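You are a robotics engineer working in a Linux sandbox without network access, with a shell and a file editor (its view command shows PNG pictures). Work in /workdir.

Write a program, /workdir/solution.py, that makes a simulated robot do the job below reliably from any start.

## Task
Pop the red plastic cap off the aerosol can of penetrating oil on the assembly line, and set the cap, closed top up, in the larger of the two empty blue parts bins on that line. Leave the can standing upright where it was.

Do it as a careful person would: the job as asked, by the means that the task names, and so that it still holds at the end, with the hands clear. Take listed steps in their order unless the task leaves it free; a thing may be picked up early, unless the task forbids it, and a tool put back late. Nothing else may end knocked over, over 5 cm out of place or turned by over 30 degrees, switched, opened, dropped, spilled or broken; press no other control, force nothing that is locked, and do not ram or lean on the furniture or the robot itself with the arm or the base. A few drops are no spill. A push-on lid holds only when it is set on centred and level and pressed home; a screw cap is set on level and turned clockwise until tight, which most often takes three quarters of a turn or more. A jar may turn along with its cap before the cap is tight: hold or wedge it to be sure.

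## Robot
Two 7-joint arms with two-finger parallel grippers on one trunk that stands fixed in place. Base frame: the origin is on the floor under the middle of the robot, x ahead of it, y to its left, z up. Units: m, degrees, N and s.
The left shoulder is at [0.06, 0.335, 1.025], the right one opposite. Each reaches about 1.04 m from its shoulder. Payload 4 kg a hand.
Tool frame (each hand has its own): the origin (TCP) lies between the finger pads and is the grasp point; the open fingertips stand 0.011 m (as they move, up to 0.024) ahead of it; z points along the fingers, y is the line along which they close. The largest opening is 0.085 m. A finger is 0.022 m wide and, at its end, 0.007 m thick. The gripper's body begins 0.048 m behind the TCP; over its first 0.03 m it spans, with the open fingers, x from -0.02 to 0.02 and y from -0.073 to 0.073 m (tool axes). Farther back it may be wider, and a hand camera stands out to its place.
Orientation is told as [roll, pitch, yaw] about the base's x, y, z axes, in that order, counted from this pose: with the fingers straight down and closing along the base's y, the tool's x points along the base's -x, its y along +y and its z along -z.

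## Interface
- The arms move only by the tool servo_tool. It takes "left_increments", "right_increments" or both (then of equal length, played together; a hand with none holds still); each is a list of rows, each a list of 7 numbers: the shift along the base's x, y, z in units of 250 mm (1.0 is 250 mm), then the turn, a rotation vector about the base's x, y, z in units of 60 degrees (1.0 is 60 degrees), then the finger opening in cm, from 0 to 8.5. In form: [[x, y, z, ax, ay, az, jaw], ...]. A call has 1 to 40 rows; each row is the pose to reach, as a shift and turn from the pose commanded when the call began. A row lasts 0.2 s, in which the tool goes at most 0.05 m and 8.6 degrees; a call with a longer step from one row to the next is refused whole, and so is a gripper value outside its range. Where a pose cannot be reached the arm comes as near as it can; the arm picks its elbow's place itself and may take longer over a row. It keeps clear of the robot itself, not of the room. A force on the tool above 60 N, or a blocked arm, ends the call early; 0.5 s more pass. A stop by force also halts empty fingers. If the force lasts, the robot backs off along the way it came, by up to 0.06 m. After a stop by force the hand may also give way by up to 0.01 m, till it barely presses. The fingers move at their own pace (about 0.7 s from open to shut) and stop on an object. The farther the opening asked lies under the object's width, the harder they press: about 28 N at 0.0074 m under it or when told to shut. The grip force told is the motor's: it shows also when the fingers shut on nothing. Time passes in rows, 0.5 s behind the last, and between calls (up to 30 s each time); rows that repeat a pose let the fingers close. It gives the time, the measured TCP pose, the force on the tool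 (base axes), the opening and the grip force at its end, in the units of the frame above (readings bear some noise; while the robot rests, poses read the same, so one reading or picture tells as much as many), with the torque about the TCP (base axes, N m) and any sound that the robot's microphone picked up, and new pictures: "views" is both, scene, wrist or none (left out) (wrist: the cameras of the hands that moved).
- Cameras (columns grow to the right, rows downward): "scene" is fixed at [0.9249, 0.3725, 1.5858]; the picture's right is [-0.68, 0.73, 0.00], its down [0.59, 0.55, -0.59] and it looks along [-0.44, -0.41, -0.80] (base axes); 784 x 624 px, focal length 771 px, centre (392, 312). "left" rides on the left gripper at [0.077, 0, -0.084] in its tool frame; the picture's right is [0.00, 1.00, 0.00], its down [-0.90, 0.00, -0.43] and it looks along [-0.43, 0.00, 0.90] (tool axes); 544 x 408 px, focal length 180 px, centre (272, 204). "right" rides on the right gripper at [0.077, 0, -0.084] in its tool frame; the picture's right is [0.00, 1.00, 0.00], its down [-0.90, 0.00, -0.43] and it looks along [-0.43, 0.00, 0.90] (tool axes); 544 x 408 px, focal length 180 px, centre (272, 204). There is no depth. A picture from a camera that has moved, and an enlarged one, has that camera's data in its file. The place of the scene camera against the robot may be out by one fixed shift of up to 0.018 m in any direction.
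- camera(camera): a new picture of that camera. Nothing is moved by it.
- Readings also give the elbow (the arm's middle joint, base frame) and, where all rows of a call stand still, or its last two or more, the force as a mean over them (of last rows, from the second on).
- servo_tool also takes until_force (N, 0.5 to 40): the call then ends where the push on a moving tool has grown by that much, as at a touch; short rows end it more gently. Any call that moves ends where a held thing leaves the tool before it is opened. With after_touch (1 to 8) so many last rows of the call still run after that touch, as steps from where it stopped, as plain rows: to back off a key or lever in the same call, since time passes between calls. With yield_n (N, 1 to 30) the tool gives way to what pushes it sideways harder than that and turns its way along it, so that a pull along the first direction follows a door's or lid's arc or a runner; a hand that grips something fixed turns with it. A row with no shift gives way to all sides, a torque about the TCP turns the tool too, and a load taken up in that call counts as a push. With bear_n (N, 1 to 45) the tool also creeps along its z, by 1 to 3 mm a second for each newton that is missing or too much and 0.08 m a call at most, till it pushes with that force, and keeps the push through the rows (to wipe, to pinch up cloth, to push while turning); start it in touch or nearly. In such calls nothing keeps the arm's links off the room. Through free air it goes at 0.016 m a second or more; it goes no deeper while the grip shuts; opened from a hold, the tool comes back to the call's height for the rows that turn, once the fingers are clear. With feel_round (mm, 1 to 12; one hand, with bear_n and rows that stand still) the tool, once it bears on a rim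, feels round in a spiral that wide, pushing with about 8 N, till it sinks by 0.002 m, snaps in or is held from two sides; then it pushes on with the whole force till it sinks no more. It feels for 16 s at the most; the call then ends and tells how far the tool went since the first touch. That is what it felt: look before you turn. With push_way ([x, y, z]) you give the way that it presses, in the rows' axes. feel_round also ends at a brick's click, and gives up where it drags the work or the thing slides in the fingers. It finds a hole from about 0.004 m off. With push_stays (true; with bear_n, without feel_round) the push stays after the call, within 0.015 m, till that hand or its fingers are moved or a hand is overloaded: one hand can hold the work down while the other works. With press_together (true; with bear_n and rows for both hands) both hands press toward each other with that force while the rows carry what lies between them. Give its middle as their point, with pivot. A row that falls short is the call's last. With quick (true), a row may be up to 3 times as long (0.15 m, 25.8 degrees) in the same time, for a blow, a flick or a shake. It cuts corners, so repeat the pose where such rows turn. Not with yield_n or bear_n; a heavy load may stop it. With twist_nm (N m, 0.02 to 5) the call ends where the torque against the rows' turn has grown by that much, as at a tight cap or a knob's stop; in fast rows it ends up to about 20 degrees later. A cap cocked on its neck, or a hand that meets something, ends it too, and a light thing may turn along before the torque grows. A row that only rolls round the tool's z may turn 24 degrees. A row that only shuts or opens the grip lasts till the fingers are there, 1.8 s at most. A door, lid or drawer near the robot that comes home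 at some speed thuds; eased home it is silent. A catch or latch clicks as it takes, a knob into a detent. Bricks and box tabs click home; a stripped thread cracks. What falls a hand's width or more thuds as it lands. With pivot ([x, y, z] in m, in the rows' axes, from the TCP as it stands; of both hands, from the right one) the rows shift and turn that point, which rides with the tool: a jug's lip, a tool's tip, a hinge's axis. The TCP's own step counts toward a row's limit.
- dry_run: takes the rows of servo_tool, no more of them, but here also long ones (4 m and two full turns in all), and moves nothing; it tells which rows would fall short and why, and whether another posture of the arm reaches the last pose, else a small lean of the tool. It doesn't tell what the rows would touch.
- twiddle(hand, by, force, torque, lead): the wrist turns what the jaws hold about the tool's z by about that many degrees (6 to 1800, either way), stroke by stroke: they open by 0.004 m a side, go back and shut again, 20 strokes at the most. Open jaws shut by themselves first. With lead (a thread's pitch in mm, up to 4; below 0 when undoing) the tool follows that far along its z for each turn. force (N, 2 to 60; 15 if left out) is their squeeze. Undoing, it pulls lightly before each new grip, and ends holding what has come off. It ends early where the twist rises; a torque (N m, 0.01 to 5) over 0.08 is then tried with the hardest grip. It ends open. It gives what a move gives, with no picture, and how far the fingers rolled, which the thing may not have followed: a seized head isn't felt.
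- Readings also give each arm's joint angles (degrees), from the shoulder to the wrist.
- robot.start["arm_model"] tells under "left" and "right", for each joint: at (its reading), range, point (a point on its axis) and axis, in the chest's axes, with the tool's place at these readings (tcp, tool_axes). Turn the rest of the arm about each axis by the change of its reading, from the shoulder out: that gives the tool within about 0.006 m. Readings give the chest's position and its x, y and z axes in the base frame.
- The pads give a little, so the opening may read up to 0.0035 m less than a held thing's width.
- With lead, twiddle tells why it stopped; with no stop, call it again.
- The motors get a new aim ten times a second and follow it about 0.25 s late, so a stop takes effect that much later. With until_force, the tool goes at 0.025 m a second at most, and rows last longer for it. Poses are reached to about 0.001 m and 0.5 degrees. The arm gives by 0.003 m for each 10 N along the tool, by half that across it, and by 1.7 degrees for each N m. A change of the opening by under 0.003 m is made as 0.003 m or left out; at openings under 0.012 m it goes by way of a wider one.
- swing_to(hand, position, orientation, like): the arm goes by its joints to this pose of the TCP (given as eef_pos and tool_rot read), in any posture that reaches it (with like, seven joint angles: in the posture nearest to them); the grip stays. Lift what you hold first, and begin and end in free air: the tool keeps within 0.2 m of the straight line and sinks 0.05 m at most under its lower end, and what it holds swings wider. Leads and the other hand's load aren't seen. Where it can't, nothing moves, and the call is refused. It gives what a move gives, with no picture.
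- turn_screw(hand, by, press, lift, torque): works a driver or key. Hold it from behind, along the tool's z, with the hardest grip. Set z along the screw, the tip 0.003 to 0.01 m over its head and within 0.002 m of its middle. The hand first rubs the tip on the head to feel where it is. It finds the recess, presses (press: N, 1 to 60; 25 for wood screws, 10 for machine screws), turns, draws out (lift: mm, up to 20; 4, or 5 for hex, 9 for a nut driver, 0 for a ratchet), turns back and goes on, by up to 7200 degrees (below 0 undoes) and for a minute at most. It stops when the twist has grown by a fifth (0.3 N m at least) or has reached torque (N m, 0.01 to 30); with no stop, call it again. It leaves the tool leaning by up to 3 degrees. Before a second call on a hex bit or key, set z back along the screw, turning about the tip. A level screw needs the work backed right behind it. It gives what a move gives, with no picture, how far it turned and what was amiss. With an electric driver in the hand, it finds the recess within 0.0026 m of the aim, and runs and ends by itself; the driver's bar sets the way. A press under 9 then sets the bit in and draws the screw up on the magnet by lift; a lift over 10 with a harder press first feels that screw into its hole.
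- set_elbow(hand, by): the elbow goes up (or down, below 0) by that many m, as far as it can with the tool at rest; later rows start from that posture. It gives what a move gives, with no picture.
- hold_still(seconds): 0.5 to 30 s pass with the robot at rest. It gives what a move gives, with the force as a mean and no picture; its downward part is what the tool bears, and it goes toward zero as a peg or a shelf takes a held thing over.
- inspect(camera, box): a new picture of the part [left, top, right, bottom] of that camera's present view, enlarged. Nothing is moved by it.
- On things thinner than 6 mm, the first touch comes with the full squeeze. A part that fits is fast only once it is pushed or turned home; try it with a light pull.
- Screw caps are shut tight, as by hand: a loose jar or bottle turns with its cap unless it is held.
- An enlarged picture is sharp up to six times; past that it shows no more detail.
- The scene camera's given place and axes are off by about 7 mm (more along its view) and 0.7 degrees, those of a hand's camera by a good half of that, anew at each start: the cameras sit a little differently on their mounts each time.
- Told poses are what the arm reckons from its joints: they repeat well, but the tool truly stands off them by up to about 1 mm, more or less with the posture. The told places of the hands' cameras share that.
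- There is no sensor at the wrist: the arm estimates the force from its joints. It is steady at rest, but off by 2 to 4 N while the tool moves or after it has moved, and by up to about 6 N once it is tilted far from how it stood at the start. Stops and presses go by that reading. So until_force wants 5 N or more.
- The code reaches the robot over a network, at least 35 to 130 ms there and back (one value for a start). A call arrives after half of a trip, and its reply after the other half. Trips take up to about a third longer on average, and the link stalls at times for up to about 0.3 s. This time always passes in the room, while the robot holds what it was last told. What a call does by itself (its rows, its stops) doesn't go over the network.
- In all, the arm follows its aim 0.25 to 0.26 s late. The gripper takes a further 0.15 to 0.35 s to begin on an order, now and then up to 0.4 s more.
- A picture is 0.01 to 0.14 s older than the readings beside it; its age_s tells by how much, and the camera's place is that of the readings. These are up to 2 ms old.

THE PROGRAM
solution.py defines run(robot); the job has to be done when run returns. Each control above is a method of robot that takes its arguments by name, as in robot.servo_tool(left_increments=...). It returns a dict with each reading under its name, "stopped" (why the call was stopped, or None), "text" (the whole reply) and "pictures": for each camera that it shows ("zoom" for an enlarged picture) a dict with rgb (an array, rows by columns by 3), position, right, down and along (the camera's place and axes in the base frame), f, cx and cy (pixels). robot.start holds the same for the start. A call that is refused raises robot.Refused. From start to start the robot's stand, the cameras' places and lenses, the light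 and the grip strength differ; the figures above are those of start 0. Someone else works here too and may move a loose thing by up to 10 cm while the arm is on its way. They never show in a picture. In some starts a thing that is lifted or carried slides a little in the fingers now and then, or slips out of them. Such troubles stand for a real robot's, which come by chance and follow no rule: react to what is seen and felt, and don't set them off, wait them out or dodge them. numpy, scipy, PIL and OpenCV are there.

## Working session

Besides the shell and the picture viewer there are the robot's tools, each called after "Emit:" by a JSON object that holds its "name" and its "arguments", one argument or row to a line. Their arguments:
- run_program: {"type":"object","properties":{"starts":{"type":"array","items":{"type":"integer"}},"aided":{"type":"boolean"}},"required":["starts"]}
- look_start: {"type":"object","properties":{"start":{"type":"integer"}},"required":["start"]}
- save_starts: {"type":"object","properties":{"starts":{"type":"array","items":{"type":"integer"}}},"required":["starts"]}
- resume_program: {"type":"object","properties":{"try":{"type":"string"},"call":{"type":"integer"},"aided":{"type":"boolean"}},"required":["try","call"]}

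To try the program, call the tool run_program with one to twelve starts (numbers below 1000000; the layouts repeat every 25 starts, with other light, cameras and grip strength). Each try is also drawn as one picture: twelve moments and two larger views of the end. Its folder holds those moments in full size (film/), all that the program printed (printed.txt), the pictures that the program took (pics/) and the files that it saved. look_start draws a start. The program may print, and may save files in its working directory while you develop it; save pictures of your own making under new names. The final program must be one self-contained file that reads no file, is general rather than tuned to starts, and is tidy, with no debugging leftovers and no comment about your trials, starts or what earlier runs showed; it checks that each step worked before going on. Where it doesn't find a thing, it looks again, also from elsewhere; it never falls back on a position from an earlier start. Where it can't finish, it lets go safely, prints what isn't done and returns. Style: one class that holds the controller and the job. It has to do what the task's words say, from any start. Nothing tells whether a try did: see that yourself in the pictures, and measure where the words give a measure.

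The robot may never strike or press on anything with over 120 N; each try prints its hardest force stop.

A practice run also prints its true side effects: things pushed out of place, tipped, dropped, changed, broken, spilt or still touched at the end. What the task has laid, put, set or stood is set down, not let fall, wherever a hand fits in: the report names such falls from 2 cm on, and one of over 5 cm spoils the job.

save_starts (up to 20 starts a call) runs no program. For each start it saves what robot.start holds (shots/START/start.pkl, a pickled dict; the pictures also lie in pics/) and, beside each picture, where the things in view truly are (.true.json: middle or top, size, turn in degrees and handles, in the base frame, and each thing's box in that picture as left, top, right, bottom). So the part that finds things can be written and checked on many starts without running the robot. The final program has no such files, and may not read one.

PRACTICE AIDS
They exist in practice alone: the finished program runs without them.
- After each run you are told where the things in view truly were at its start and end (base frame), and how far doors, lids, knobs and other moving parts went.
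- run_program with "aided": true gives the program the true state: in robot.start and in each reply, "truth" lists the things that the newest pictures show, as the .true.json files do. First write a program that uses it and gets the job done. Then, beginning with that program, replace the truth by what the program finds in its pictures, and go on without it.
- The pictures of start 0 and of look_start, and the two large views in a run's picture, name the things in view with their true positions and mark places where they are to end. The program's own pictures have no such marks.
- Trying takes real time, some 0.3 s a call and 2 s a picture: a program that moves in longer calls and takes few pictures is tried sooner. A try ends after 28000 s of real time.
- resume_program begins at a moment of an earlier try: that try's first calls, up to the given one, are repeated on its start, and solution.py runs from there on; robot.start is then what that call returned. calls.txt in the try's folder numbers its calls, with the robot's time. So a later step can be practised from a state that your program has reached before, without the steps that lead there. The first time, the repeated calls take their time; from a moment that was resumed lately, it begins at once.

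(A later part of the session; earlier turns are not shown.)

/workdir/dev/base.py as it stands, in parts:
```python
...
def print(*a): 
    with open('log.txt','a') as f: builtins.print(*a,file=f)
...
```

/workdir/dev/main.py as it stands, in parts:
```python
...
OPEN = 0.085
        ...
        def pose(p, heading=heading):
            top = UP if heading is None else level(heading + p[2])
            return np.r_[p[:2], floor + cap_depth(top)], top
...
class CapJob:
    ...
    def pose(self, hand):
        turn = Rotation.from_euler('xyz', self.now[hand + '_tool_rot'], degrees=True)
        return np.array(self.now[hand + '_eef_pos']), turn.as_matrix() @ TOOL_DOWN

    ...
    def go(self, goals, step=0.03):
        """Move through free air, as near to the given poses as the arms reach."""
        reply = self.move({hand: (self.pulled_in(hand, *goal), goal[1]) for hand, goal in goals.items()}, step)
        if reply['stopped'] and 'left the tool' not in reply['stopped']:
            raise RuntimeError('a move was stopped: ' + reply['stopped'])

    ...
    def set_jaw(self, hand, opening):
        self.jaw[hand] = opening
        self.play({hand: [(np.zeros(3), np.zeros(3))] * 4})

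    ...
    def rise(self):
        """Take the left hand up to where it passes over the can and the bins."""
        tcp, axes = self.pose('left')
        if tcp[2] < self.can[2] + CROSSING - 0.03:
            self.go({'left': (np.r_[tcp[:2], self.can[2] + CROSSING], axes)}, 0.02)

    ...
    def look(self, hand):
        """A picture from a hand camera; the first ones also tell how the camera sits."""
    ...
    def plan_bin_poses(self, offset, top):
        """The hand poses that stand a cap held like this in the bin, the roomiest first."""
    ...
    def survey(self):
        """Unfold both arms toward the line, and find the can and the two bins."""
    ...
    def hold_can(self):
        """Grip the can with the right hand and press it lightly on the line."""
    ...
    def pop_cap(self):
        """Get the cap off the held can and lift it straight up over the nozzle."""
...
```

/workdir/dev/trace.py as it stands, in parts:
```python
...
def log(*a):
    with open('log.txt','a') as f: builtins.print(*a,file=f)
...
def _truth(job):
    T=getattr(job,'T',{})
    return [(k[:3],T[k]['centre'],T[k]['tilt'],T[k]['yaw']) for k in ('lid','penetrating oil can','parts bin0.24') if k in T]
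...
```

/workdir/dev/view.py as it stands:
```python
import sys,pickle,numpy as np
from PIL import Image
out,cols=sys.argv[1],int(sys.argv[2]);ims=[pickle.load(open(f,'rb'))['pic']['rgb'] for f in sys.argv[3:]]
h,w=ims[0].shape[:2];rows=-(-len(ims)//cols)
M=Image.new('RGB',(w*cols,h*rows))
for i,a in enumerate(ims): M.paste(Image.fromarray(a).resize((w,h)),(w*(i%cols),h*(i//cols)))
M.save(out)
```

View /workdir/runs/025_start13/film.png

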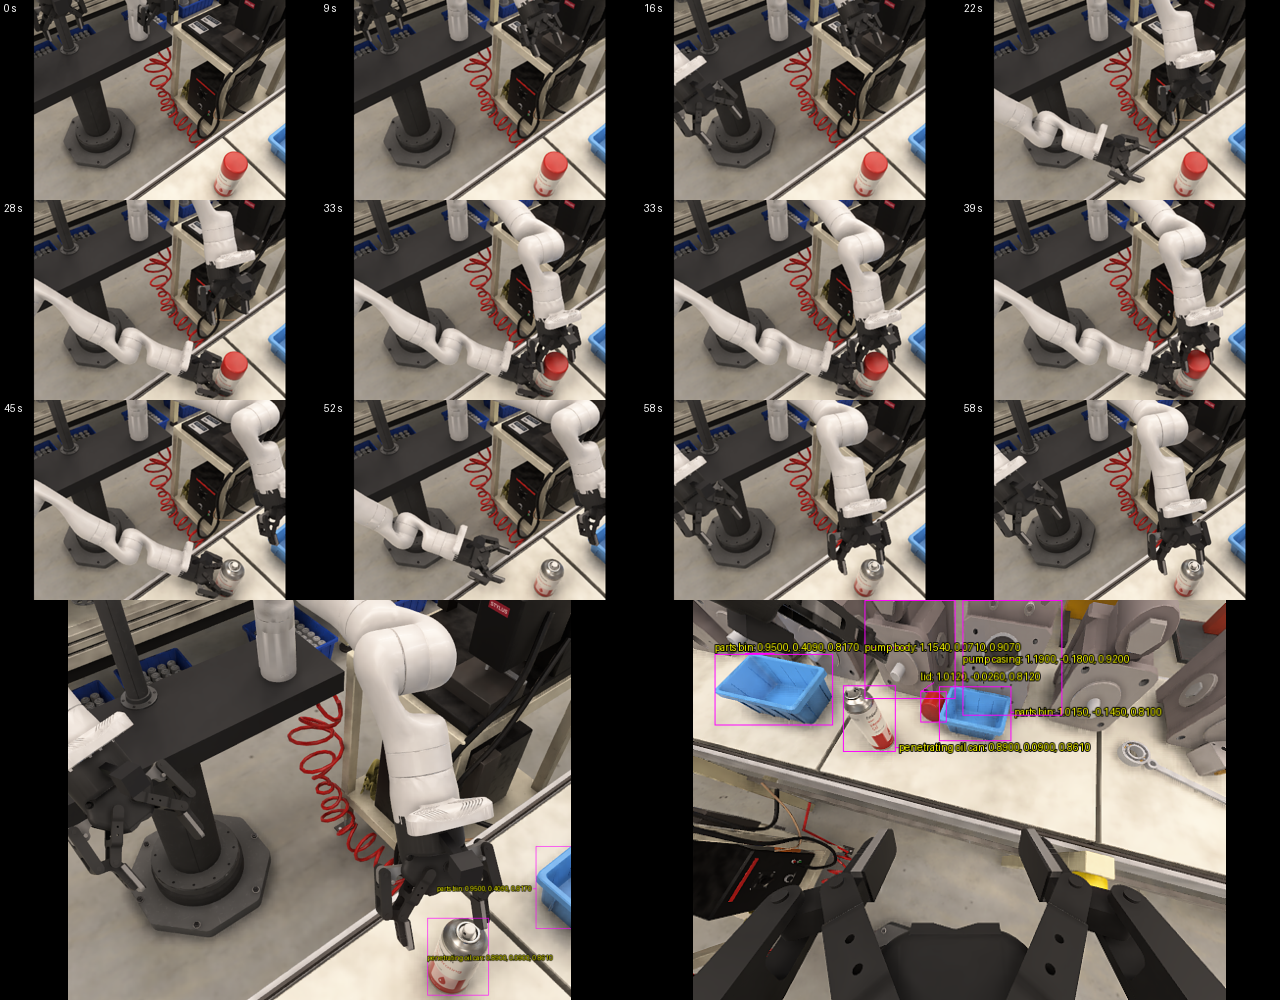

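```bash
cd /workdir && cat dev/cover.py; ls runs/025_start13 runs/025_start7 | head -60
```

```text
import sys,pickle,time;sys.path.insert(0,'dev')
from main import *
from multiprocessing import Pool
class R: start=pickle.load(open('runs/017_start17/a_survey_left.pkl','rb'))['state']
def job(cx):
    j=CapJob(R);j.can=np.array([cx,0.09,0.78]);j.bins=[np.array([cx+0.06,0.409,0,0.16,0.24,0.075]),np.array([cx+0.125,-0.145,0,0.125,0.17,0.06])];return j
def desc(a): 
    p=np.degrees(np.arcsin(-a[2,2]));h=np.degrees(np.arctan2(a[1,2],a[0,2]));r=np.degrees(np.arctan2(-a[2,1],a[2,0]));return f'h{h:.0f}p{p:.0f}r{r:.0f}'
def sim(a):
    cx,c,top=a;j=job(cx);tr=[]
    for step in range(5):
        grips=j.plan_grips(c,top)
        if not grips: return 'nogrip' if step==0 else 'stuck',tr
        for g in [g for g in grips if top[2]>0.9 and g.axes[2,0]>0][:12]:
            if g.cost<grips[0].cost+10 and j.plan_bin_poses(g.offset,g.top): return 'ok%d'%step,tr+[desc(g.axes)]
        p=j.plan_regrip(grips)
        if p is None: return 'noplan',tr
        g,(tcp,ax)=p;t=ax@g.top;tilt=np.degrees(np.arccos(t[2].clip(-1,1)));c=tcp+ax@g.offset
        top=UP if tilt<42 else -UP if tilt>115 else unit(t*[1,1,0]);c[2]=0.78+cap_depth(top)
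        tr.append(f"{desc(g.axes)}{'E' if g.width<0.05 else ''} w{g.width} c{g.cost:.0f}>{desc(ax)} t{tilt:.0f}")
    return 'loop',tr
def sample_pose(rng,cx,inbin):
    u=rng.random();top=UP if u<0.3 else -UP if u<0.45 else level(rng.uniform(0,360))
    ext=np.array([RADIUS*np.sqrt(1-top[i]**2)+0.023*abs(top[i]) for i in(0,1)])
    while True:
        if inbin:
            m=np.array([0.062,0.102])-ext;return np.r_[[cx+0.06,0.409]+np.clip(rng.uniform(-1.3,1.3,2),-1,1)*m,0.783+cap_depth(top)],top
        c=np.r_[cx+rng.uniform(0.03,0.15),min(rng.uniform(0.12,0.29),0.302-ext[1]),0.78+cap_depth(top)]
        if np.hypot(c[0]-cx,c[1]-0.09)>0.072: return c,top
if __name__=='__main__':
    rng=np.random.default_rng(0);N=int(sys.argv[1])
    from collections import Counter
    for cx in(0.84,0.89,0.94):
        print('spot',job(cx).work_spot())
        for inbin in(0,1):
            A=[(cx,*sample_pose(rng,cx,inbin)) for _ in range(N)]
            with Pool(2) as P: O=P.map(sim,A)
            print(cx,'bin' if inbin else 'table',dict(Counter(o[0] for o in O)),flush=True)
            if len(sys.argv)>2:
                for a,o in zip(A,O):
                    if sys.argv[2]=='all' or o[0][:2]!='ok': print('   ',(a[1]-[cx,0,0]).round(3)[:2],a[2].round(1),*o)
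runs/025_start13:
001_left.pkl
002_right.pkl
003_left.pkl
004_right.pkl
005_left.pkl
006_right.pkl
007_right.pkl
008_left.pkl
009_right.pkl
010_left.pkl
011_left.pkl
012_left.pkl
013_right.pkl
014_left.pkl
015_left.pkl
016_zoom.pkl
calls.txt
film
film.png
log.txt
pics
printed.txt
solution.py

runs/025_start7:
001_left.pkl
002_right.pkl
003_left.pkl
004_right.pkl
005_left.pkl
006_right.pkl
007_right.pkl
008_left.pkl
009_right.pkl
010_left.pkl
011_left.pkl
012_left.pkl
013_left.pkl
014_right.pkl
015_left.pkl
016_left.pkl
017_zoom.pkl
calls.txt
film
film.png
log.txt
pics
printed.txt
solution.py
```

```bash
cd /workdir && python dev/view.py dev/o.png 2 runs/025_start7/016_left.pkl runs/025_start7/017_zoom.pkl runs/025_start4/015_left.pkl runs/025_start13/015_left.pkl; ls runs/025_start4/*.pkl | tail -4; tail -4 runs/025_start7/log.txt | cut -c1-250
```

```text
runs/025_start4/013_right.pkl
runs/025_start4/014_left.pkl
runs/025_start4/015_left.pkl
runs/025_start4/016_zoom.pkl
find_cap [] -> [[1.104, 0.2858, 0.8019], [-0.0, -0.0, -1.0]] (1.1s)
plan_grips [[1.104, 0.2858, 0.8019], [-0.0, -0.0, -1.0]] -> [] (0.0s)
plan_regrip [[]] -> None (1.4s)
END [('lid', [0.969, 0.238, 0.987], 1, 19.0), ('pen', [0.943, 0.089, 0.861], 0, -1.0), ('par', [1.0, 0.409, 0.817], 0, 0.0)] {'left': [0.0024, -0.0014, 0.0], 'right': [0.0027, 0.0, -0.0088]}
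```

View /workdir/dev/o.png

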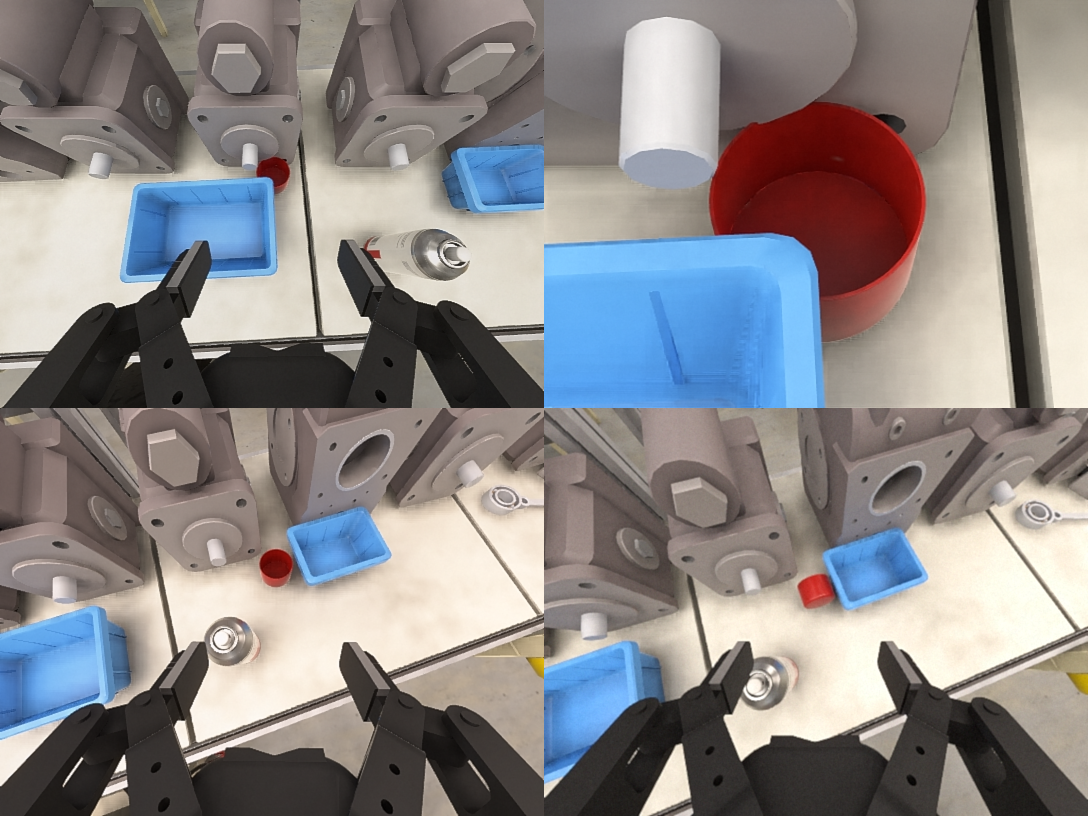

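```bash
cd /workdir && cat > dev/drop3.py <<'EOF'

class Job(CapJob):
    def do_job(self):
        self.survey();self.hold_can();self.pop_cap()
        rng=np.random.default_rng(int(np.asarray(self.robot.start['pictures']['scene']['rgb']).sum())+SEED)
        tcp,axes=self.pose('left');goal,ax=self.plan_bin_poses(*self.held)[0]
        u=rng.uniform(0.38,0.66)
        low=goal[2]+self.bins[0][5]+0.018
        p=tcp+(goal-tcp)*[0.23,0.23,0]
        self.go({'left':(p,axes)},0.025)
        p=tcp+(goal-tcp)*[0.38,0.38,0];p[2]=low
        self.go({'left':(p,ax)},0.025)
        p=tcp+(goal-tcp)*[u,u,0];p[2]=low
        self.go({'left':(p,ax)},0.025)
        self.set_jaw('left',OPEN);self.robot.hold_still(seconds=3)
        self.look('left');self.rise();self.look('left')
        print('u %.2f'%u,_truth(self)[0])
        self.todo={}
SEED=0
EOF
cat dev/main.py dev/trace.py dev/drop3.py > solution.py && python -c "import solution"
```

```text
(no output)
```

Emit:
{"name": "run_program", "arguments": {
  "starts": [0,1,2,3,4,5,7,8,9,11,12,13],
  "aided": true
}}

```text
start 0: the program ran to its end; ended at 57 s after 33 calls; force stops 0; side effects: store lubricant can is still touched; picture: runs/026_start0/film.png
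truly, at the start (base frame, m): penetrating oil can middle [0.84, 0.09, 0.861], turned 0.0 degrees
truly, at the end (base frame, m): penetrating oil can middle [0.843, 0.09, 0.861], turned -2.0 degrees; lid middle [0.878, 0.178, 0.803], turned -5.0 degrees; parts bin middle [0.9, 0.409, 0.817], turned 0.0 degrees; parts bin middle [0.965, -0.145, 0.81], turned 0.0 degrees; pump body middle [1.104, 0.071, 0.907], turned -93.0 degrees; pump body middle [1.118, 0.321, 0.907], turned -93.0 degrees; pump casing middle [1.14, -0.18, 0.92], turned -90.0 degrees; pump body middle [1.114, 0.571, 0.907], turned -93.0 degrees
truly, parts that move: assembly line stop button slides from 0 (shut) to 10 (open) mm: 0 at the start, 0 to 0 on the way, 0 at the end
u 0.60 ('lid', [0.878, 0.178, 0.803], 180, -5.0)
Done: the cap stands closed top up in the larger bin, and the can where it was.

start 1: the program ran to its end; ended at 55 s after 33 calls; force stops 0; side effects: store lubricant can is still touched; picture: runs/026_start1/film.png
truly, at the start (base frame, m): penetrating oil can middle [0.94, 0.09, 0.861], turned 0.0 degrees
truly, at the end (base frame, m): 
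truly, parts that move: assembly line stop button slides from 0 (shut) to 10 (open) mm: 0 at the start, 0 to 0 on the way, 0 at the end
u 0.52 ('lid', [0.969, 0.256, 0.901], 1, 17.0)
Done: the cap stands closed top up in the larger bin, and the can where it was.

start 2: the program ran to its end; ended at 58 s after 33 calls; force stops 0; side effects: store lubricant can is still touched; picture: runs/026_start2/film.png
truly, at the start (base frame, m): penetrating oil can middle [0.89, 0.09, 0.861], turned 0.0 degrees; marking machine head middle [0.465, 0.699, 0.972], slid to 0.0 (shut -0.007, open 0.022)
truly, at the end (base frame, m): penetrating oil can middle [0.892, 0.09, 0.861], turned -1.0 degrees; lid middle [0.852, 0.227, 0.803], turned 13.0 degrees; parts bin middle [1.015, -0.145, 0.81], turned 0.0 degrees; parts bin middle [0.95, 0.409, 0.817], turned 0.0 degrees; pump body middle [1.154, 0.071, 0.907], turned -93.0 degrees; pump body middle [1.168, 0.321, 0.907], turned -93.0 degrees; pump casing middle [1.19, -0.18, 0.92], turned -90.0 degrees
truly, parts that move: marking machine head slides from -7 (shut) to 22 (open) mm: 0 at the start, 0 to 0 on the way, 0 at the end; assembly line stop button slides from 0 (shut) to 10 (open) mm: 0 at the start, 0 to 0 on the way, 0 at the end
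u 0.48 ('lid', [0.852, 0.227, 0.803], 0, 13.0)
Done: the cap stands closed top up in the larger bin, and the can where it was.

start 3: the program ran to its end; ended at 54 s after 33 calls; force stops 0; side effects: store lubricant can is still touched; picture: runs/026_start3/film.png
truly, at the start (base frame, m): penetrating oil can middle [0.84, 0.09, 0.861], turned 0.0 degrees
truly, at the end (base frame, m): penetrating oil can middle [0.842, 0.09, 0.861], turned -1.0 degrees; lid middle [0.919, 0.126, 0.803], turned -20.0 degrees; parts bin middle [0.965, -0.145, 0.81], turned 0.0 degrees; parts bin middle [0.9, 0.409, 0.817], turned 0.0 degrees; pump body middle [1.104, 0.071, 0.907], turned -93.0 degrees; pump body middle [1.118, 0.321, 0.907], turned -93.0 degrees; pump casing middle [1.14, -0.18, 0.92], turned -90.0 degrees
truly, parts that move: assembly line stop button slides from 0 (shut) to 10 (open) mm: 0 at the start, 0 to 0 on the way, 0 at the end
u 0.41 ('lid', [0.919, 0.126, 0.803], 180, -20.0)
Done: the cap stands closed top up in the larger bin, and the can where it was.

start 4: the program ran to its end; ended at 56 s after 33 calls; force stops 0; side effects: store lubricant can is still touched; picture: runs/026_start4/film.png
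truly, at the start (base frame, m): penetrating oil can middle [0.94, 0.09, 0.861], turned 0.0 degrees
truly, at the end (base frame, m): penetrating oil can middle [0.943, 0.089, 0.861], turned -1.0 degrees; lid middle [0.96, 0.155, 0.803], turned 15.0 degrees; parts bin middle [1.065, -0.145, 0.81], turned 0.0 degrees; parts bin middle [1.0, 0.409, 0.817], turned 0.0 degrees; pump body middle [1.204, 0.071, 0.907], turned -93.0 degrees; pump body middle [1.218, 0.321, 0.907], turned -93.0 degrees; pump casing middle [1.24, -0.18, 0.92], turned -90.0 degrees
truly, parts that move: marking machine head slides from -7 (shut) to 22 (open) mm: 0 at the start, 0 to 0 on the way, 0 at the end; assembly line stop button slides from 0 (shut) to 10 (open) mm: 0 at the start, 0 to 0 on the way, 0 at the end
u 0.40 ('lid', [0.96, 0.155, 0.803], 0, 15.0)
Done: the cap stands closed top up in the larger bin, and the can where it was.

start 5: the program ran to its end; ended at 56 s after 33 calls; force stops 0; side effects: store lubricant can is still touched; picture: runs/026_start5/film.png
truly, at the start (base frame, m): penetrating oil can middle [0.89, 0.09, 0.861], turned 0.0 degrees
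truly, at the end (base frame, m): penetrating oil can middle [0.893, 0.091, 0.861], turned -1.0 degrees; lid middle [0.941, 0.261, 0.803], turned 12.0 degrees; parts bin middle [0.95, 0.409, 0.817], turned 0.0 degrees; parts bin middle [1.015, -0.145, 0.81], turned 0.0 degrees; pump body middle [1.154, 0.071, 0.907], turned -93.0 degrees; pump body middle [1.168, 0.321, 0.907], turned -93.0 degrees; pump casing middle [1.19, -0.18, 0.92], turned -90.0 degrees
truly, parts that move: assembly line stop button slides from 0 (shut) to 10 (open) mm: 0 at the start, 0 to 0 on the way, 0 at the end
u 0.51 ('lid', [0.941, 0.261, 0.803], 0, 12.0)
Done: the cap stands closed top up in the larger bin, and the can where it was.

start 7: the program ran to its end; ended at 86 s after 52 calls; force stops 0; side effects: store lubricant can is still touched; picture: runs/026_start7/film.png
truly, at the start (base frame, m): penetrating oil can middle [0.94, 0.09, 0.861], turned 0.0 degrees
truly, at the end (base frame, m): penetrating oil can middle [0.942, 0.09, 0.861], turned -1.0 degrees; lid middle [0.975, 0.207, 0.803], turned -18.0 degrees; parts bin middle [1.0, 0.409, 0.817], turned 0.0 degrees; parts bin middle [1.065, -0.145, 0.81], turned 0.0 degrees; pump body middle [1.204, 0.071, 0.907], turned -93.0 degrees; pump body middle [1.218, 0.321, 0.907], turned -93.0 degrees; pump casing middle [1.24, -0.18, 0.92], turned -90.0 degrees; pump body middle [1.214, 0.571, 0.907], turned -93.0 degrees
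truly, parts that move: marking machine head slides from -7 (shut) to 22 (open) mm: 0 at the start, 0 to 0 on the way, 0 at the end; assembly line stop button slides from 0 (shut) to 10 (open) mm: 0 at the start, 0 to 0 on the way, 0 at the end
u 0.63 ('lid', [0.975, 0.207, 0.803], 180, -18.0)
Done: the cap stands closed top up in the larger bin, and the can where it was.

start 8: the program ran to its end; ended at 60 s after 33 calls; force stops 0; side effects: store lubricant can is still touched; picture: runs/026_start8/film.png
truly, at the start (base frame, m): penetrating oil can middle [0.89, 0.09, 0.861], turned 0.0 degrees
truly, at the end (base frame, m): penetrating oil can middle [0.893, 0.089, 0.861], turned -2.0 degrees; lid middle [1.051, 0.233, 0.803], turned -165.0 degrees; parts bin middle [1.015, -0.145, 0.81], turned 0.0 degrees; parts bin middle [0.95, 0.409, 0.817], turned 0.0 degrees; pump body middle [1.154, 0.071, 0.907], turned -93.0 degrees; pump body middle [1.168, 0.321, 0.907], turned -93.0 degrees; pump casing middle [1.19, -0.18, 0.92], turned -90.0 degrees
truly, parts that move: assembly line stop button slides from 0 (shut) to 10 (open) mm: 0 at the start, 0 to 0 on the way, 0 at the end
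u 0.46 ('lid', [1.051, 0.233, 0.803], 180, -165.0)
Done: the cap stands closed top up in the larger bin, and the can where it was.

start 9: the program ran to its end; ended at 57 s after 33 calls; force stops 0; side effects: store lubricant can is still touched; picture: runs/026_start9/film.png
truly, at the start (base frame, m): penetrating oil can middle [0.84, 0.09, 0.861], turned 0.0 degrees
truly, at the end (base frame, m): penetrating oil can middle [0.842, 0.09, 0.861], turned 0.0 degrees; lid middle [0.842, 0.217, 0.803], turned 11.0 degrees; parts bin middle [0.965, -0.145, 0.81], turned 0.0 degrees; parts bin middle [0.9, 0.409, 0.817], turned 0.0 degrees; pump body middle [1.104, 0.071, 0.907], turned -93.0 degrees; pump body middle [1.118, 0.321, 0.907], turned -93.0 degrees; pump casing middle [1.14, -0.18, 0.92], turned -90.0 degrees
truly, parts that move: assembly line stop button slides from 0 (shut) to 10 (open) mm: 0 at the start, 0 to 0 on the way, 0 at the end
u 0.38 ('lid', [0.842, 0.217, 0.803], 0, 11.0)
Done: the cap stands closed top up in the larger bin, and the can where it was.

start 11: the program ran to its end; ended at 56 s after 33 calls; force stops 0; side effects: store lubricant can is still touched; picture: runs/026_start11/film.png
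truly, at the start (base frame, m): penetrating oil can middle [0.89, 0.09, 0.861], turned 0.0 degrees
truly, at the end (base frame, m): penetrating oil can middle [0.893, 0.089, 0.861], turned -2.0 degrees; lid middle [0.933, 0.185, 0.803], turned -5.0 degrees; parts bin middle [0.95, 0.409, 0.817], turned 0.0 degrees; parts bin middle [1.015, -0.145, 0.81], turned 0.0 degrees; pump body middle [1.154, 0.071, 0.907], turned -93.0 degrees; pump body middle [1.168, 0.321, 0.907], turned -93.0 degrees; pump casing middle [1.19, -0.18, 0.92], turned -90.0 degrees; pump body middle [1.164, 0.571, 0.907], turned -93.0 degrees
truly, parts that move: assembly line stop button slides from 0 (shut) to 10 (open) mm: 0 at the start, 0 to 0 on the way, 0 at the end
u 0.63 ('lid', [0.933, 0.185, 0.803], 180, -5.0)
Done: the cap stands closed top up in the larger bin, and the can where it was.

start 12: the program ran to its end; ended at 55 s after 33 calls; force stops 0; side effects: store lubricant can is still touched; picture: runs/026_start12/film.png
truly, at the start (base frame, m): penetrating oil can middle [0.94, 0.09, 0.861], turned 0.0 degrees
truly, at the end (base frame, m): penetrating oil can middle [0.943, 0.089, 0.861], turned -1.0 degrees; lid middle [0.96, 0.201, 0.803], turned 1.0 degrees; parts bin middle [1.065, -0.145, 0.81], turned 0.0 degrees; parts bin middle [1.0, 0.409, 0.817], turned 0.0 degrees; pump body middle [1.204, 0.071, 0.907], turned -93.0 degrees; pump body middle [1.218, 0.321, 0.907], turned -93.0 degrees; pump casing middle [1.24, -0.18, 0.92], turned -90.0 degrees
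truly, parts that move: marking machine head slides from -7 (shut) to 22 (open) mm: 0 at the start, 0 to 0 on the way, 0 at the end; assembly line stop button slides from 0 (shut) to 10 (open) mm: 0 at the start, 0 to 0 on the way, 0 at the end
u 0.46 ('lid', [0.96, 0.201, 0.803], 0, 1.0)
Done: the cap stands closed top up in the larger bin, and the can where it was.

start 13: the program ran to its end; ended at 58 s after 34 calls; force stops 0; side effects: store lubricant can is still touched; picture: runs/026_start13/film.png
truly, at the start (base frame, m): penetrating oil can middle [0.89, 0.09, 0.861], turned 0.0 degrees
truly, at the end (base frame, m): penetrating oil can middle [0.892, 0.09, 0.861], turned -1.0 degrees; lid middle [0.937, 0.246, 0.803], turned 16.0 degrees; parts bin middle [1.015, -0.145, 0.81], turned 0.0 degrees; parts bin middle [0.95, 0.409, 0.817], turned 0.0 degrees; pump body middle [1.154, 0.071, 0.907], turned -93.0 degrees; pump body middle [1.168, 0.321, 0.907], turned -93.0 degrees; pump casing middle [1.19, -0.18, 0.92], turned -90.0 degrees
truly, parts that move: assembly line stop button slides from 0 (shut) to 10 (open) mm: 0 at the start, 0 to 0 on the way, 0 at the end
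u 0.49 ('lid', [0.937, 0.246, 0.803], 0, 16.0)
Done: the cap stands closed top up in the larger bin, and the can where it was.
```

```bash
cd /workdir && cut -c1-250 runs/026_start7/log.txt | sed -n 22,75p; ls runs/026_start1/*.pkl | tail -2; python dev/view.py dev/o.png 2 $(ls runs/026_start1/*.pkl | tail -2)
```

```text
   play t=31.2 right 3 [0.941, 0.0904, 0.8282] R(p15 h37 x0.97 y0.00) F [-0.8, -2.9, 5.5] w 0.0655 q7 6.5   [('lid', [0.942, 0.09, 0.933], 0, 0.0), ('pen', [0.942, 0.09, 0.861], 0, 0.0)]
   play t=33.0 left 6 [0.9003, 0.1002, 0.9887] R(p47 h-16 x0.68 y0.01) F [-0.5, -1.4, 0.0] w 0.0851 q7 0.9   [('lid', [0.942, 0.09, 0.933], 0, 0.0), ('pen', [0.942, 0.09, 0.861], 0, 0.0)]
   pic 11 left
track_can [['left']] -> 0.0019 (0.2s) [0.9414, 0.0894, 0.7799]
   play t=34.8 left 4 [0.9413, 0.0892, 0.9483] R(p47 h-15 x0.69 y-0.00) F [-1.7, -0.9, -1.0] w 0.0851 q7 0.0   [('lid', [0.942, 0.09, 0.933], 0, 0.0), ('pen', [0.942, 0.09, 0.861], 0, 0.0)]
   pic 12 left
track_can [['left']] -> 0.0001 (0.2s) [0.9414, 0.0893, 0.7807]
   play t=37.1 left 4 [0.9416, 0.0896, 0.9489] R(p47 h-15 x0.69 y-0.00) F [-3.8, -0.6, -0.5] w 0.0651 q7 -0.1   [('lid', [0.942, 0.09, 0.933], 0, 0.0), ('pen', [0.942, 0.09, 0.861], 0, 0.0)]
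find_bins [] -> None (0.2s) [[0.994, 0.4068, 0.654, 0.1545, 0.2343, 0.0776], [1.0553, -0.1481, -0.0994, 0.119, 0.1669, 0.065]]
   play t=39.5 left 8 [0.9421, 0.0892, 0.9489] R(p47 h-15 x0.68 y-0.00) F [-1.5, -1.5, -5.5] w 0.0651 q7 -0.2   [('lid', [0.943, 0.09, 0.933], 0, 0.0), ('pen', [0.943, 0.09, 0.861], 0, 0.0)]
   play t=41.3 left 6 [0.942, 0.0893, 0.949] R(p47 h-15 x0.68 y-0.01) F [-2.1, -1.2, -4.4] w 0.0651 q7 0.0   [('lid', [0.943, 0.09, 0.933], 0, -1.0), ('pen', [0.943, 0.09, 0.861], 0, 0.0)]
   play t=43.0 left 6 [0.9417, 0.0891, 0.9489] R(p47 h-15 x0.68 y-0.01) F [1.4, -0.8, -4.2] w 0.0651 q7 -0.2   [('lid', [0.943, 0.09, 0.933], 0, -1.0), ('pen', [0.943, 0.09, 0.861], 0, 0.0)]
   play t=44.8 left 6 [0.9416, 0.0895, 0.949] R(p47 h-15 x0.68 y-0.00) F [1.3, -2.1, -4.4] w 0.0651 q7 -0.1   [('lid', [0.942, 0.09, 0.933], 0, -1.0), ('pen', [0.942, 0.09, 0.861], 0, 0.0)]
   play t=46.6 left 6 [0.9416, 0.0894, 0.9489] R(p47 h-15 x0.68 y-0.01) F [-2.5, -0.6, -3.7] w 0.0651 q7 -0.2   [('lid', [0.943, 0.09, 0.933], 0, -1.0), ('pen', [0.942, 0.09, 0.861], 0, 0.0)]
   play t=48.4 left 6 [0.9418, 0.0892, 0.949] R(p47 h-15 x0.68 y-0.00) F [1.4, -0.8, -6.2] w 0.0651 q7 0.0   [('lid', [0.943, 0.09, 0.933], 0, -1.0), ('pen', [0.942, 0.089, 0.861], 0, -1.0)]
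   play t=50.2 left 6 [0.9418, 0.0892, 0.9489] R(p47 h-15 x0.68 y-0.01) F [-1.2, -1.3, -4.7] w 0.0651 q7 0.0   [('lid', [0.943, 0.09, 0.933], 0, -1.0), ('pen', [0.943, 0.09, 0.861], 0, -1.0)]
   play t=52.0 left 6 [0.9416, 0.0897, 0.9491] R(p47 h-15 x0.68 y0.00) F [1.8, -0.5, -5.3] w 0.0651 q7 0.2   [('lid', [0.942, 0.09, 0.933], 0, -1.0), ('pen', [0.942, 0.09, 0.861], 0, -1.0)]
   play t=54.0 left 6 [0.9417, 0.0894, 0.9489] R(p47 h-15 x0.68 y-0.01) F [2.8, -2.6, -6.1] w 0.0651 q7 0.3   [('lid', [0.943, 0.09, 0.933], 0, -1.0), ('pen', [0.943, 0.09, 0.861], 0, -1.0)]
   play t=55.8 left 6 [0.9417, 0.0895, 0.9492] R(p47 h-15 x0.68 y0.00) F [1.5, 0.1, -4.6] w 0.0651 q7 0.4   [('lid', [0.943, 0.09, 0.933], 1, -1.0), ('pen', [0.942, 0.089, 0.861], 1, -1.0)]
   play t=57.5 left 6 [0.9412, 0.0898, 0.949] R(p47 h-15 x0.68 y-0.01) F [2.0, -2.7, -5.2] w 0.0651 q7 0.4   [('lid', [0.942, 0.09, 0.933], 0, -1.0), ('pen', [0.942, 0.09, 0.861], 0, -1.0)]
work_cap_loose [] -> False (0.1s)
   play t=58.3 left 1 [0.9409, 0.0895, 0.949] R(p47 h-15 x0.68 y-0.01) F [-1.1, -1.8, -4.7] w 0.0651 q7 0.0   [('lid', [0.942, 0.09, 0.933], 0, -1.0), ('pen', [0.942, 0.09, 0.861], 0, -1.0)]
   play t=60.3 left 4 [0.9419, 0.0893, 0.9614] R(p46 h-15 x0.69 y0.00) F [0.2, -1.7, -0.4] w 0.0847 q7 0.1   [('lid', [0.942, 0.09, 0.933], 0, -1.0), ('pen', [0.942, 0.09, 0.861], 0, -1.0)]
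   play t=61.5 right 3 [0.9419, 0.0903, 0.8279] R(p15 h37 x0.97 y0.00) F [-0.8, -3.4, 6.8] w 0.0655 q7 6.4   [('lid', [0.942, 0.09, 0.933], 0, -1.0), ('pen', [0.942, 0.09, 0.861], 0, -1.0)]
   play t=62.9 left 4 [0.9011, 0.1003, 0.9917] R(p46 h-15 x0.69 y-0.00) F [0.3, -2.0, -0.6] w 0.0847 q7 -0.1   [('lid', [0.943, 0.09, 0.933], 0, -1.0), ('pen', [0.943, 0.09, 0.861], 0, -1.0)]
   pic 13 left
track_can [['left']] -> 0.001 (0.2s) [0.9424, 0.0894, 0.779]
   play t=65.0 left 5 [0.9429, 0.089, 0.9466] R(p47 h-15 x0.68 y-0.00) F [-0.3, -1.6, -1.1] w 0.0847 q7 0.0   [('lid', [0.943, 0.09, 0.933], 0, -1.0), ('pen', [0.943, 0.09, 0.861], 0, -1.0)]
   pic 14 left
track_can [['left']] -> 0.0008 (0.2s) [0.9419, 0.0888, 0.7793]
   play t=67.6 left 4 [0.9424, 0.0884, 0.9475] R(p47 h-15 x0.68 y-0.00) F [-3.5, 0.0, 0.4] w 0.0651 q7 0.0   [('lid', [0.943, 0.089, 0.933], 0, -1.0), ('pen', [0.943, 0.089, 0.861], 0, -1.0)]
find_bins [] -> None (0.2s) [[0.9953, 0.4072, 0.6527, 0.155, 0.2351, 0.0778], [1.0569, -0.1479, -0.0996, 0.1194, 0.1675, 0.0651]]
   play t=69.9 left 8 [0.9426, 0.0894, 0.9477] R(p47 h-15 x0.68 y-0.00) F [-1.5, -1.7, -4.5] w 0.0651 q7 -0.1   [('lid', [0.943, 0.09, 0.933], 0, -1.0), ('pen', [0.942, 0.09, 0.861], 0, -1.0)]
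   play t=71.7 left 6 [0.9426, 0.0887, 0.9594] R(p47 h-15 x0.68 y0.00) F [-0.8, -2.2, 1.3] w 0.0651 q7 0.0 pop  [('lid', [0.943, 0.089, 0.945], 0, -1.0), ('pen', [0.942, 0.09, 0.861], 0, -1.0)]
work_cap_loose [] -> True (0.0s)
   play t=73.3 left 4 [0.9428, 0.0887, 1.0031] R(p46 h-15 x0.69 y-0.00) F [-1.0, -1.6, 0.3] w 0.0651 q7 -0.1   [('lid', [0.943, 0.089, 0.988], 0, -1.0), ('pen', [0.942, 0.09, 0.861], 0, -1.0)]
plan_bin_poses [[-0.0103, 0.0, 0.0109], [0.6845, -0.0025, -0.729]] -> list21 (0.3s)
   play t=75.0 left 3 [0.9544, 0.1622, 1.0022] R(p47 h-15 x0.68 y-0.01) F [1.0, -0.7, -0.6] w 0.0651 q7 6.9   [('lid', [0.955, 0.163, 0.988], 0, -1.0), ('pen', [0.942, 0.09, 0.861], 0, -1.0)]
   play t=77.2 left 4 [0.9634, 0.2101, 0.9154] R(p47 h4 x0.68 y0.00) F [-1.1, -2.4, -1.0] w 0.0651 q7 -18.8   [('lid', [0.964, 0.211, 0.901], 0, 18.0), ('pen', [0.942, 0.09, 0.861], 0, -1.0)]
   play t=78.5 left 4 [0.976, 0.2892, 0.9167] R(p47 h5 x0.69 y0.00) F [-0.7, -1.7, -1.3] w 0.0651 q7 -11.4   [('lid', [0.976, 0.29, 0.902], 0, 19.0), ('pen', [0.942, 0.09, 0.861], 0, -1.0)]
   play t=80.5 left 4 [0.976, 0.289, 0.9164] R(p47 h5 x0.69 y0.00) F [-1.4, -1.2, -1.0] w 0.0847 q7 -11.5   [('lid', [0.975, 0.207, 0.803], 180, -18.0), ('pen', [0.942, 0.09, 0.861], 0, -1.0)]
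   pic 15 left
   play t=86.2 left 6 [0.9619, 0.2899, 1.0293] R(p47 h5 x0.69 y0.00) F [0.0, -3.4, 0.1] w 0.0847 q7 -10.0   [('lid', [0.975, 0.207, 0.803], 180, -18.0), ('pen', [0.942, 0.09, 0.861], 0, -1.0)]
   pic 16 left
END [('lid', [0.975, 0.207, 0.803], 180, -18.0), ('pen', [0.942, 0.09, 0.861], 0, -1.0), ('par', [1.0, 0.409, 0.817], 0, 0.0)] {'left': [0.0025, -0.0011, 0.0], 'right': [0.0013, -0.0004, -0.0082]}
runs/026_start1/013_left.pkl
runs/026_start1/014_left.pkl
```

View /workdir/dev/o.png

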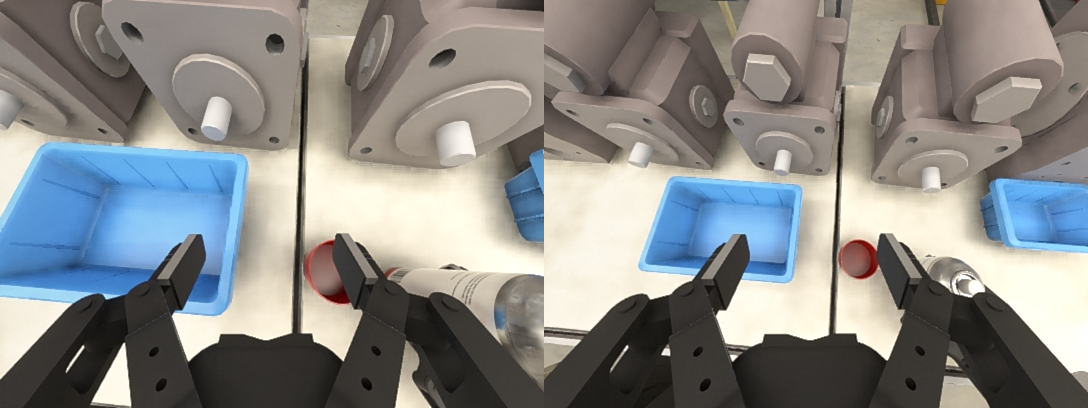

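```bash
cd /workdir && cat > dev/pops.py <<'EOF'
import glob,re,sys
for f in sorted(glob.glob('runs/*/log.txt')):
    if int(f[5:8])<int(sys.argv[1]): continue
    L=open(f).read().split('\n');out=[];cur=None
    for l in L:
        if re.search(r'play t=\S+ left 8 ',l) and 'w 0.06' in l and cur is None and not any(o.endswith('T') for o in out):
            cur=[re.search(r'F (\[[^]]*\])',l).group(1).split(', ')[2][:-1],0]
        elif cur and 'play' in l: cur[1]+=1
        elif cur and l.startswith('work_cap_loose'): out.append('F%s n%d %s'%(cur[0],cur[1],l.split('-> ')[1][0]));cur=None
    print(f[5:-8],' | '.join(out))
EOF
python dev/pops.py 18 | column -c 200; ls runs | head -40 | tr '\n' ' '; sed -n 1,40p dev/exp3.py
```

```text
002_start1 004_start1 005_start1 006_start1 007_start0 007_start1 007_start2 008_start1 008_start10 008_start12 008_start14 008_start25 008_start28 008_start3 008_start31 008_start4 008_start6 008_start7 008_start9 009_start7 010_start7 011_start7 012_start7 013_start7 014_start1 014_start10 014_start12 014_start14 014_start16 014_start18 014_start4 014_start7 015_start1 015_start10 015_start11 015_start13 015_start15 015_start2 015_start3 015_start31 def rpy(R): return Rot.from_matrix(R@R0).as_euler('xyz',degrees=True).tolist()
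def run(robot):
    b=B(robot);seen={}
    def shot(cam,name):
        r=robot.camera(camera=cam)
        for t in r['truth']: seen[t['name']+str(t.get('size',[0,0])[1] if 'bin' in t['name'] else '')]=t
        pickle.dump(dict(pic=r['pictures'][cam],truth=r['truth'],state={k:v for k,v in b.last.items() if k!='pictures'}),open(name+'.pkl','wb'))
        print('>>',name,[(k[:9],seen[k]['centre'],seen[k]['tilt'],seen[k]['yaw']) for k in ('penetrating oil can','lid','parts bin0.24') if k in seen])
    for h,p,R in (('left',[0.64,0.28,1.08],aim(0,45)),('right',[0.64,-0.20,1.08],aim(15,45))):
        b.note(robot.swing_to(hand=h,position=p,orientation=rpy(R),like=[10,15,0,100,0,20,0]),'swing')
    shot('left','a_survey_left');shot('right','a_survey_right')
    get=lambda:np.array(seen['penetrating oil can']['centre'])
    can=get();bin_=can+[0.06,0.319,0]
    RR=aim(38,15);pr=np.array([can[0],can[1],0.83])
    RL=aim(-16,46);pl=np.array([can[0],can[1],0.947])
    b.move({'right':(pr-0.14*RR[:,2],RR),'left':(pl-0.14*RL[:,2],RL)},tag='pre')
    shot('left','b_pre_left');shot('right','b_pre_right')
    can=get();pr[:2]=can[:2]
    b.move({'right':(pr-0.07*RR[:,2],RR)},step=0.02,tag='in')
    shot('right','c_near_right')
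    can=get();pr[:2]=can[:2]
    b.move({'right':(pr,RR)},step=0.015,tag='in')
    shot('right','d_at_right')
    b.jaw['right']=0
    b.move({'right':(None,None)},hold=3,tag='grip')
    can=get();pl[:2]=can[:2]
    b.move({'left':(pl-0.06*RL[:,2],RL)},step=0.02,tag='in')
    shot('left','e_near_left')
    b.move({'left':(pl,RL)},step=0.015,tag='in')
    shot('left','f_at_left')
    b.jaw['left']=0
    r=b.move({'left':(None,None)},hold=3,tag='grip')
    shot('left','g_grip_left')
    def row(az,deg,arm):
        ax=np.array([np.cos(np.radians(az)),np.sin(np.radians(az)),0])
        w=ax*deg; d=Rot.from_rotvec(w,degrees=True).apply([0,0,arm])-[0,0,arm]
        return [*(d/0.25),*(w/60),0]
    r=b.note(robot.servo_tool(left_increments=[[0,0,t*0.008/0.25,0,0,0,0] for t in (.25,.5,.75,1)]),'pull')
    for k in range(4):
        if 'pop' in r['text']: breakbash: column: command not found
Exception ignored on flushing sys.stdout:
BrokenPipeError: [Errno 32] Broken pipe
```

```bash
cd /workdir && python dev/pops.py 18 | sed 's/_start/_/' | paste - - - ; sed -n 40,70p dev/exp3.py; for r in 009 010 011 012 013; do echo == $r; grep -v '^>>' runs/${r}_start7/printed.txt | cut -c1-190 | tail -12; done
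```

```text
018_7 	019_3 F-9.6 n1 T	019_7 F-4.2 n3 T
019_8 F-3.7 n1 T	020_0 F-7.4 n1 T	020_1 F-0.9 n1 T
020_11 F-6.6 n1 T	020_13 F-6.2 n4 T	020_15 F-5.2 n3 T
020_17 F-4.0 n1 T	020_2 F-0.6 n0 T	020_3 F-10.7 n1 T
020_4 F0.6 n1 T	020_5 F-7.0 n1 T	020_6 F-0.7 n0 T
020_9 F-7.8 n1 T	021_0 	022_200 F-7.0 n1 T
022_201 F-2.9 n1 T	022_202 F2.8 n0 T	022_203 F-6.9 n1 T
022_204 F-0.2 n0 T	022_205 F-6.2 n2 T	022_206 F-9.2 n1 T
022_207 F-4.7 n1 T	022_208 F-6.4 n1 T	022_209 F-11.0 n1 T
022_210 F1.2 n0 T	022_211 F-7.2 n3 T	023_0 F-8.9 n1 T
023_1 F-0.2 n1 T	023_2 F0.1 n0 T	023_3 F-9.7 n1 T
023_4 F-3.5 n1 T	023_5 F-6.7 n1 T	024_10 F-2.8 n1 T
024_203 F-9.0 n1 T	024_35 F-5.5 n1 T	025_11 F-7.6 n1 T
025_12 F-4.7 n1 T	025_13 F-7.2 n1 T	025_4 F-4.6 n4 T
025_6 F0.6 n0 T	025_7 F-5.6 n6 T	025_8 F-4.4 n4 T
025_9 F-8.0 n1 T	026_0 F-10.4 n1 T	026_1 F-0.6 n1 T
026_11 F-7.5 n1 T	026_12 F-3.4 n1 T	026_13 F-6.8 n2 T
026_2 F-5.9 n1 T	026_3 F-11.1 n1 T	026_4 F-2.9 n1 T
026_5 F-6.2 n1 T	026_7 F-5.5 n10 F | F-4.5 n1 T	026_8 F-3.0 n1 T
026_9 F-9.1 n1 T		
        if 'pop' in r['text']: break
        r=b.note(robot.servo_tool(left_increments=[row(164,2*t,0.037) for t in (.33,.66,1,1)]),'rock')
    print('>> popped after',k,'pop' in r['text'])
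    if 'pop' not in r['text']: return
    b.move({'left':(pl+[0,0,0.05],RL)},step=0.015,tag='up')
    shot('left','h_up_left')
    RB=aim(4,46)
    b.move({'left':([bin_[0]-0.05,bin_[1]-0.06,0.99],RB)},step=0.025,tag='over')
    shot('left','i_over_left')
    if 'parts bin0.24' in seen: bin_=np.array(seen['parts bin0.24']['centre'])
    b.move({'left':([bin_[0],bin_[1],0.91],RB)},step=0.02,tag='above')
    shot('left','j_above_left')
    b.move({'left':([bin_[0]+0.002,bin_[1],0.835],RB)},step=0.015,tag='low')
    b.move({'left':([bin_[0]+0.002,bin_[1],0.81],RB)},step=0.003,tag='down',until_force=5)
    print('>> down',b.last['left_eef_pos'],b.last['left_force'],b.last['stopped'])
    shot('left','k_down_left')
    b.jaw['left']=8.5
    b.move({'left':(None,None)},hold=3,tag='open')
    p,_=b.pose('left')
    b.move({'left':(p+[-0.03,0,0.14],RB)},step=0.02,tag='away')
    b.jaw['right']=8.5
    b.move({'right':(None,None)},hold=3,tag='open')
    b.move({'right':(pr-0.14*RR[:,2],RR)},step=0.02,tag='away')
    shot('left','l_end_left');shot('right','l_end_right')
== 009
== 010
== 011
== 012
== 013
```

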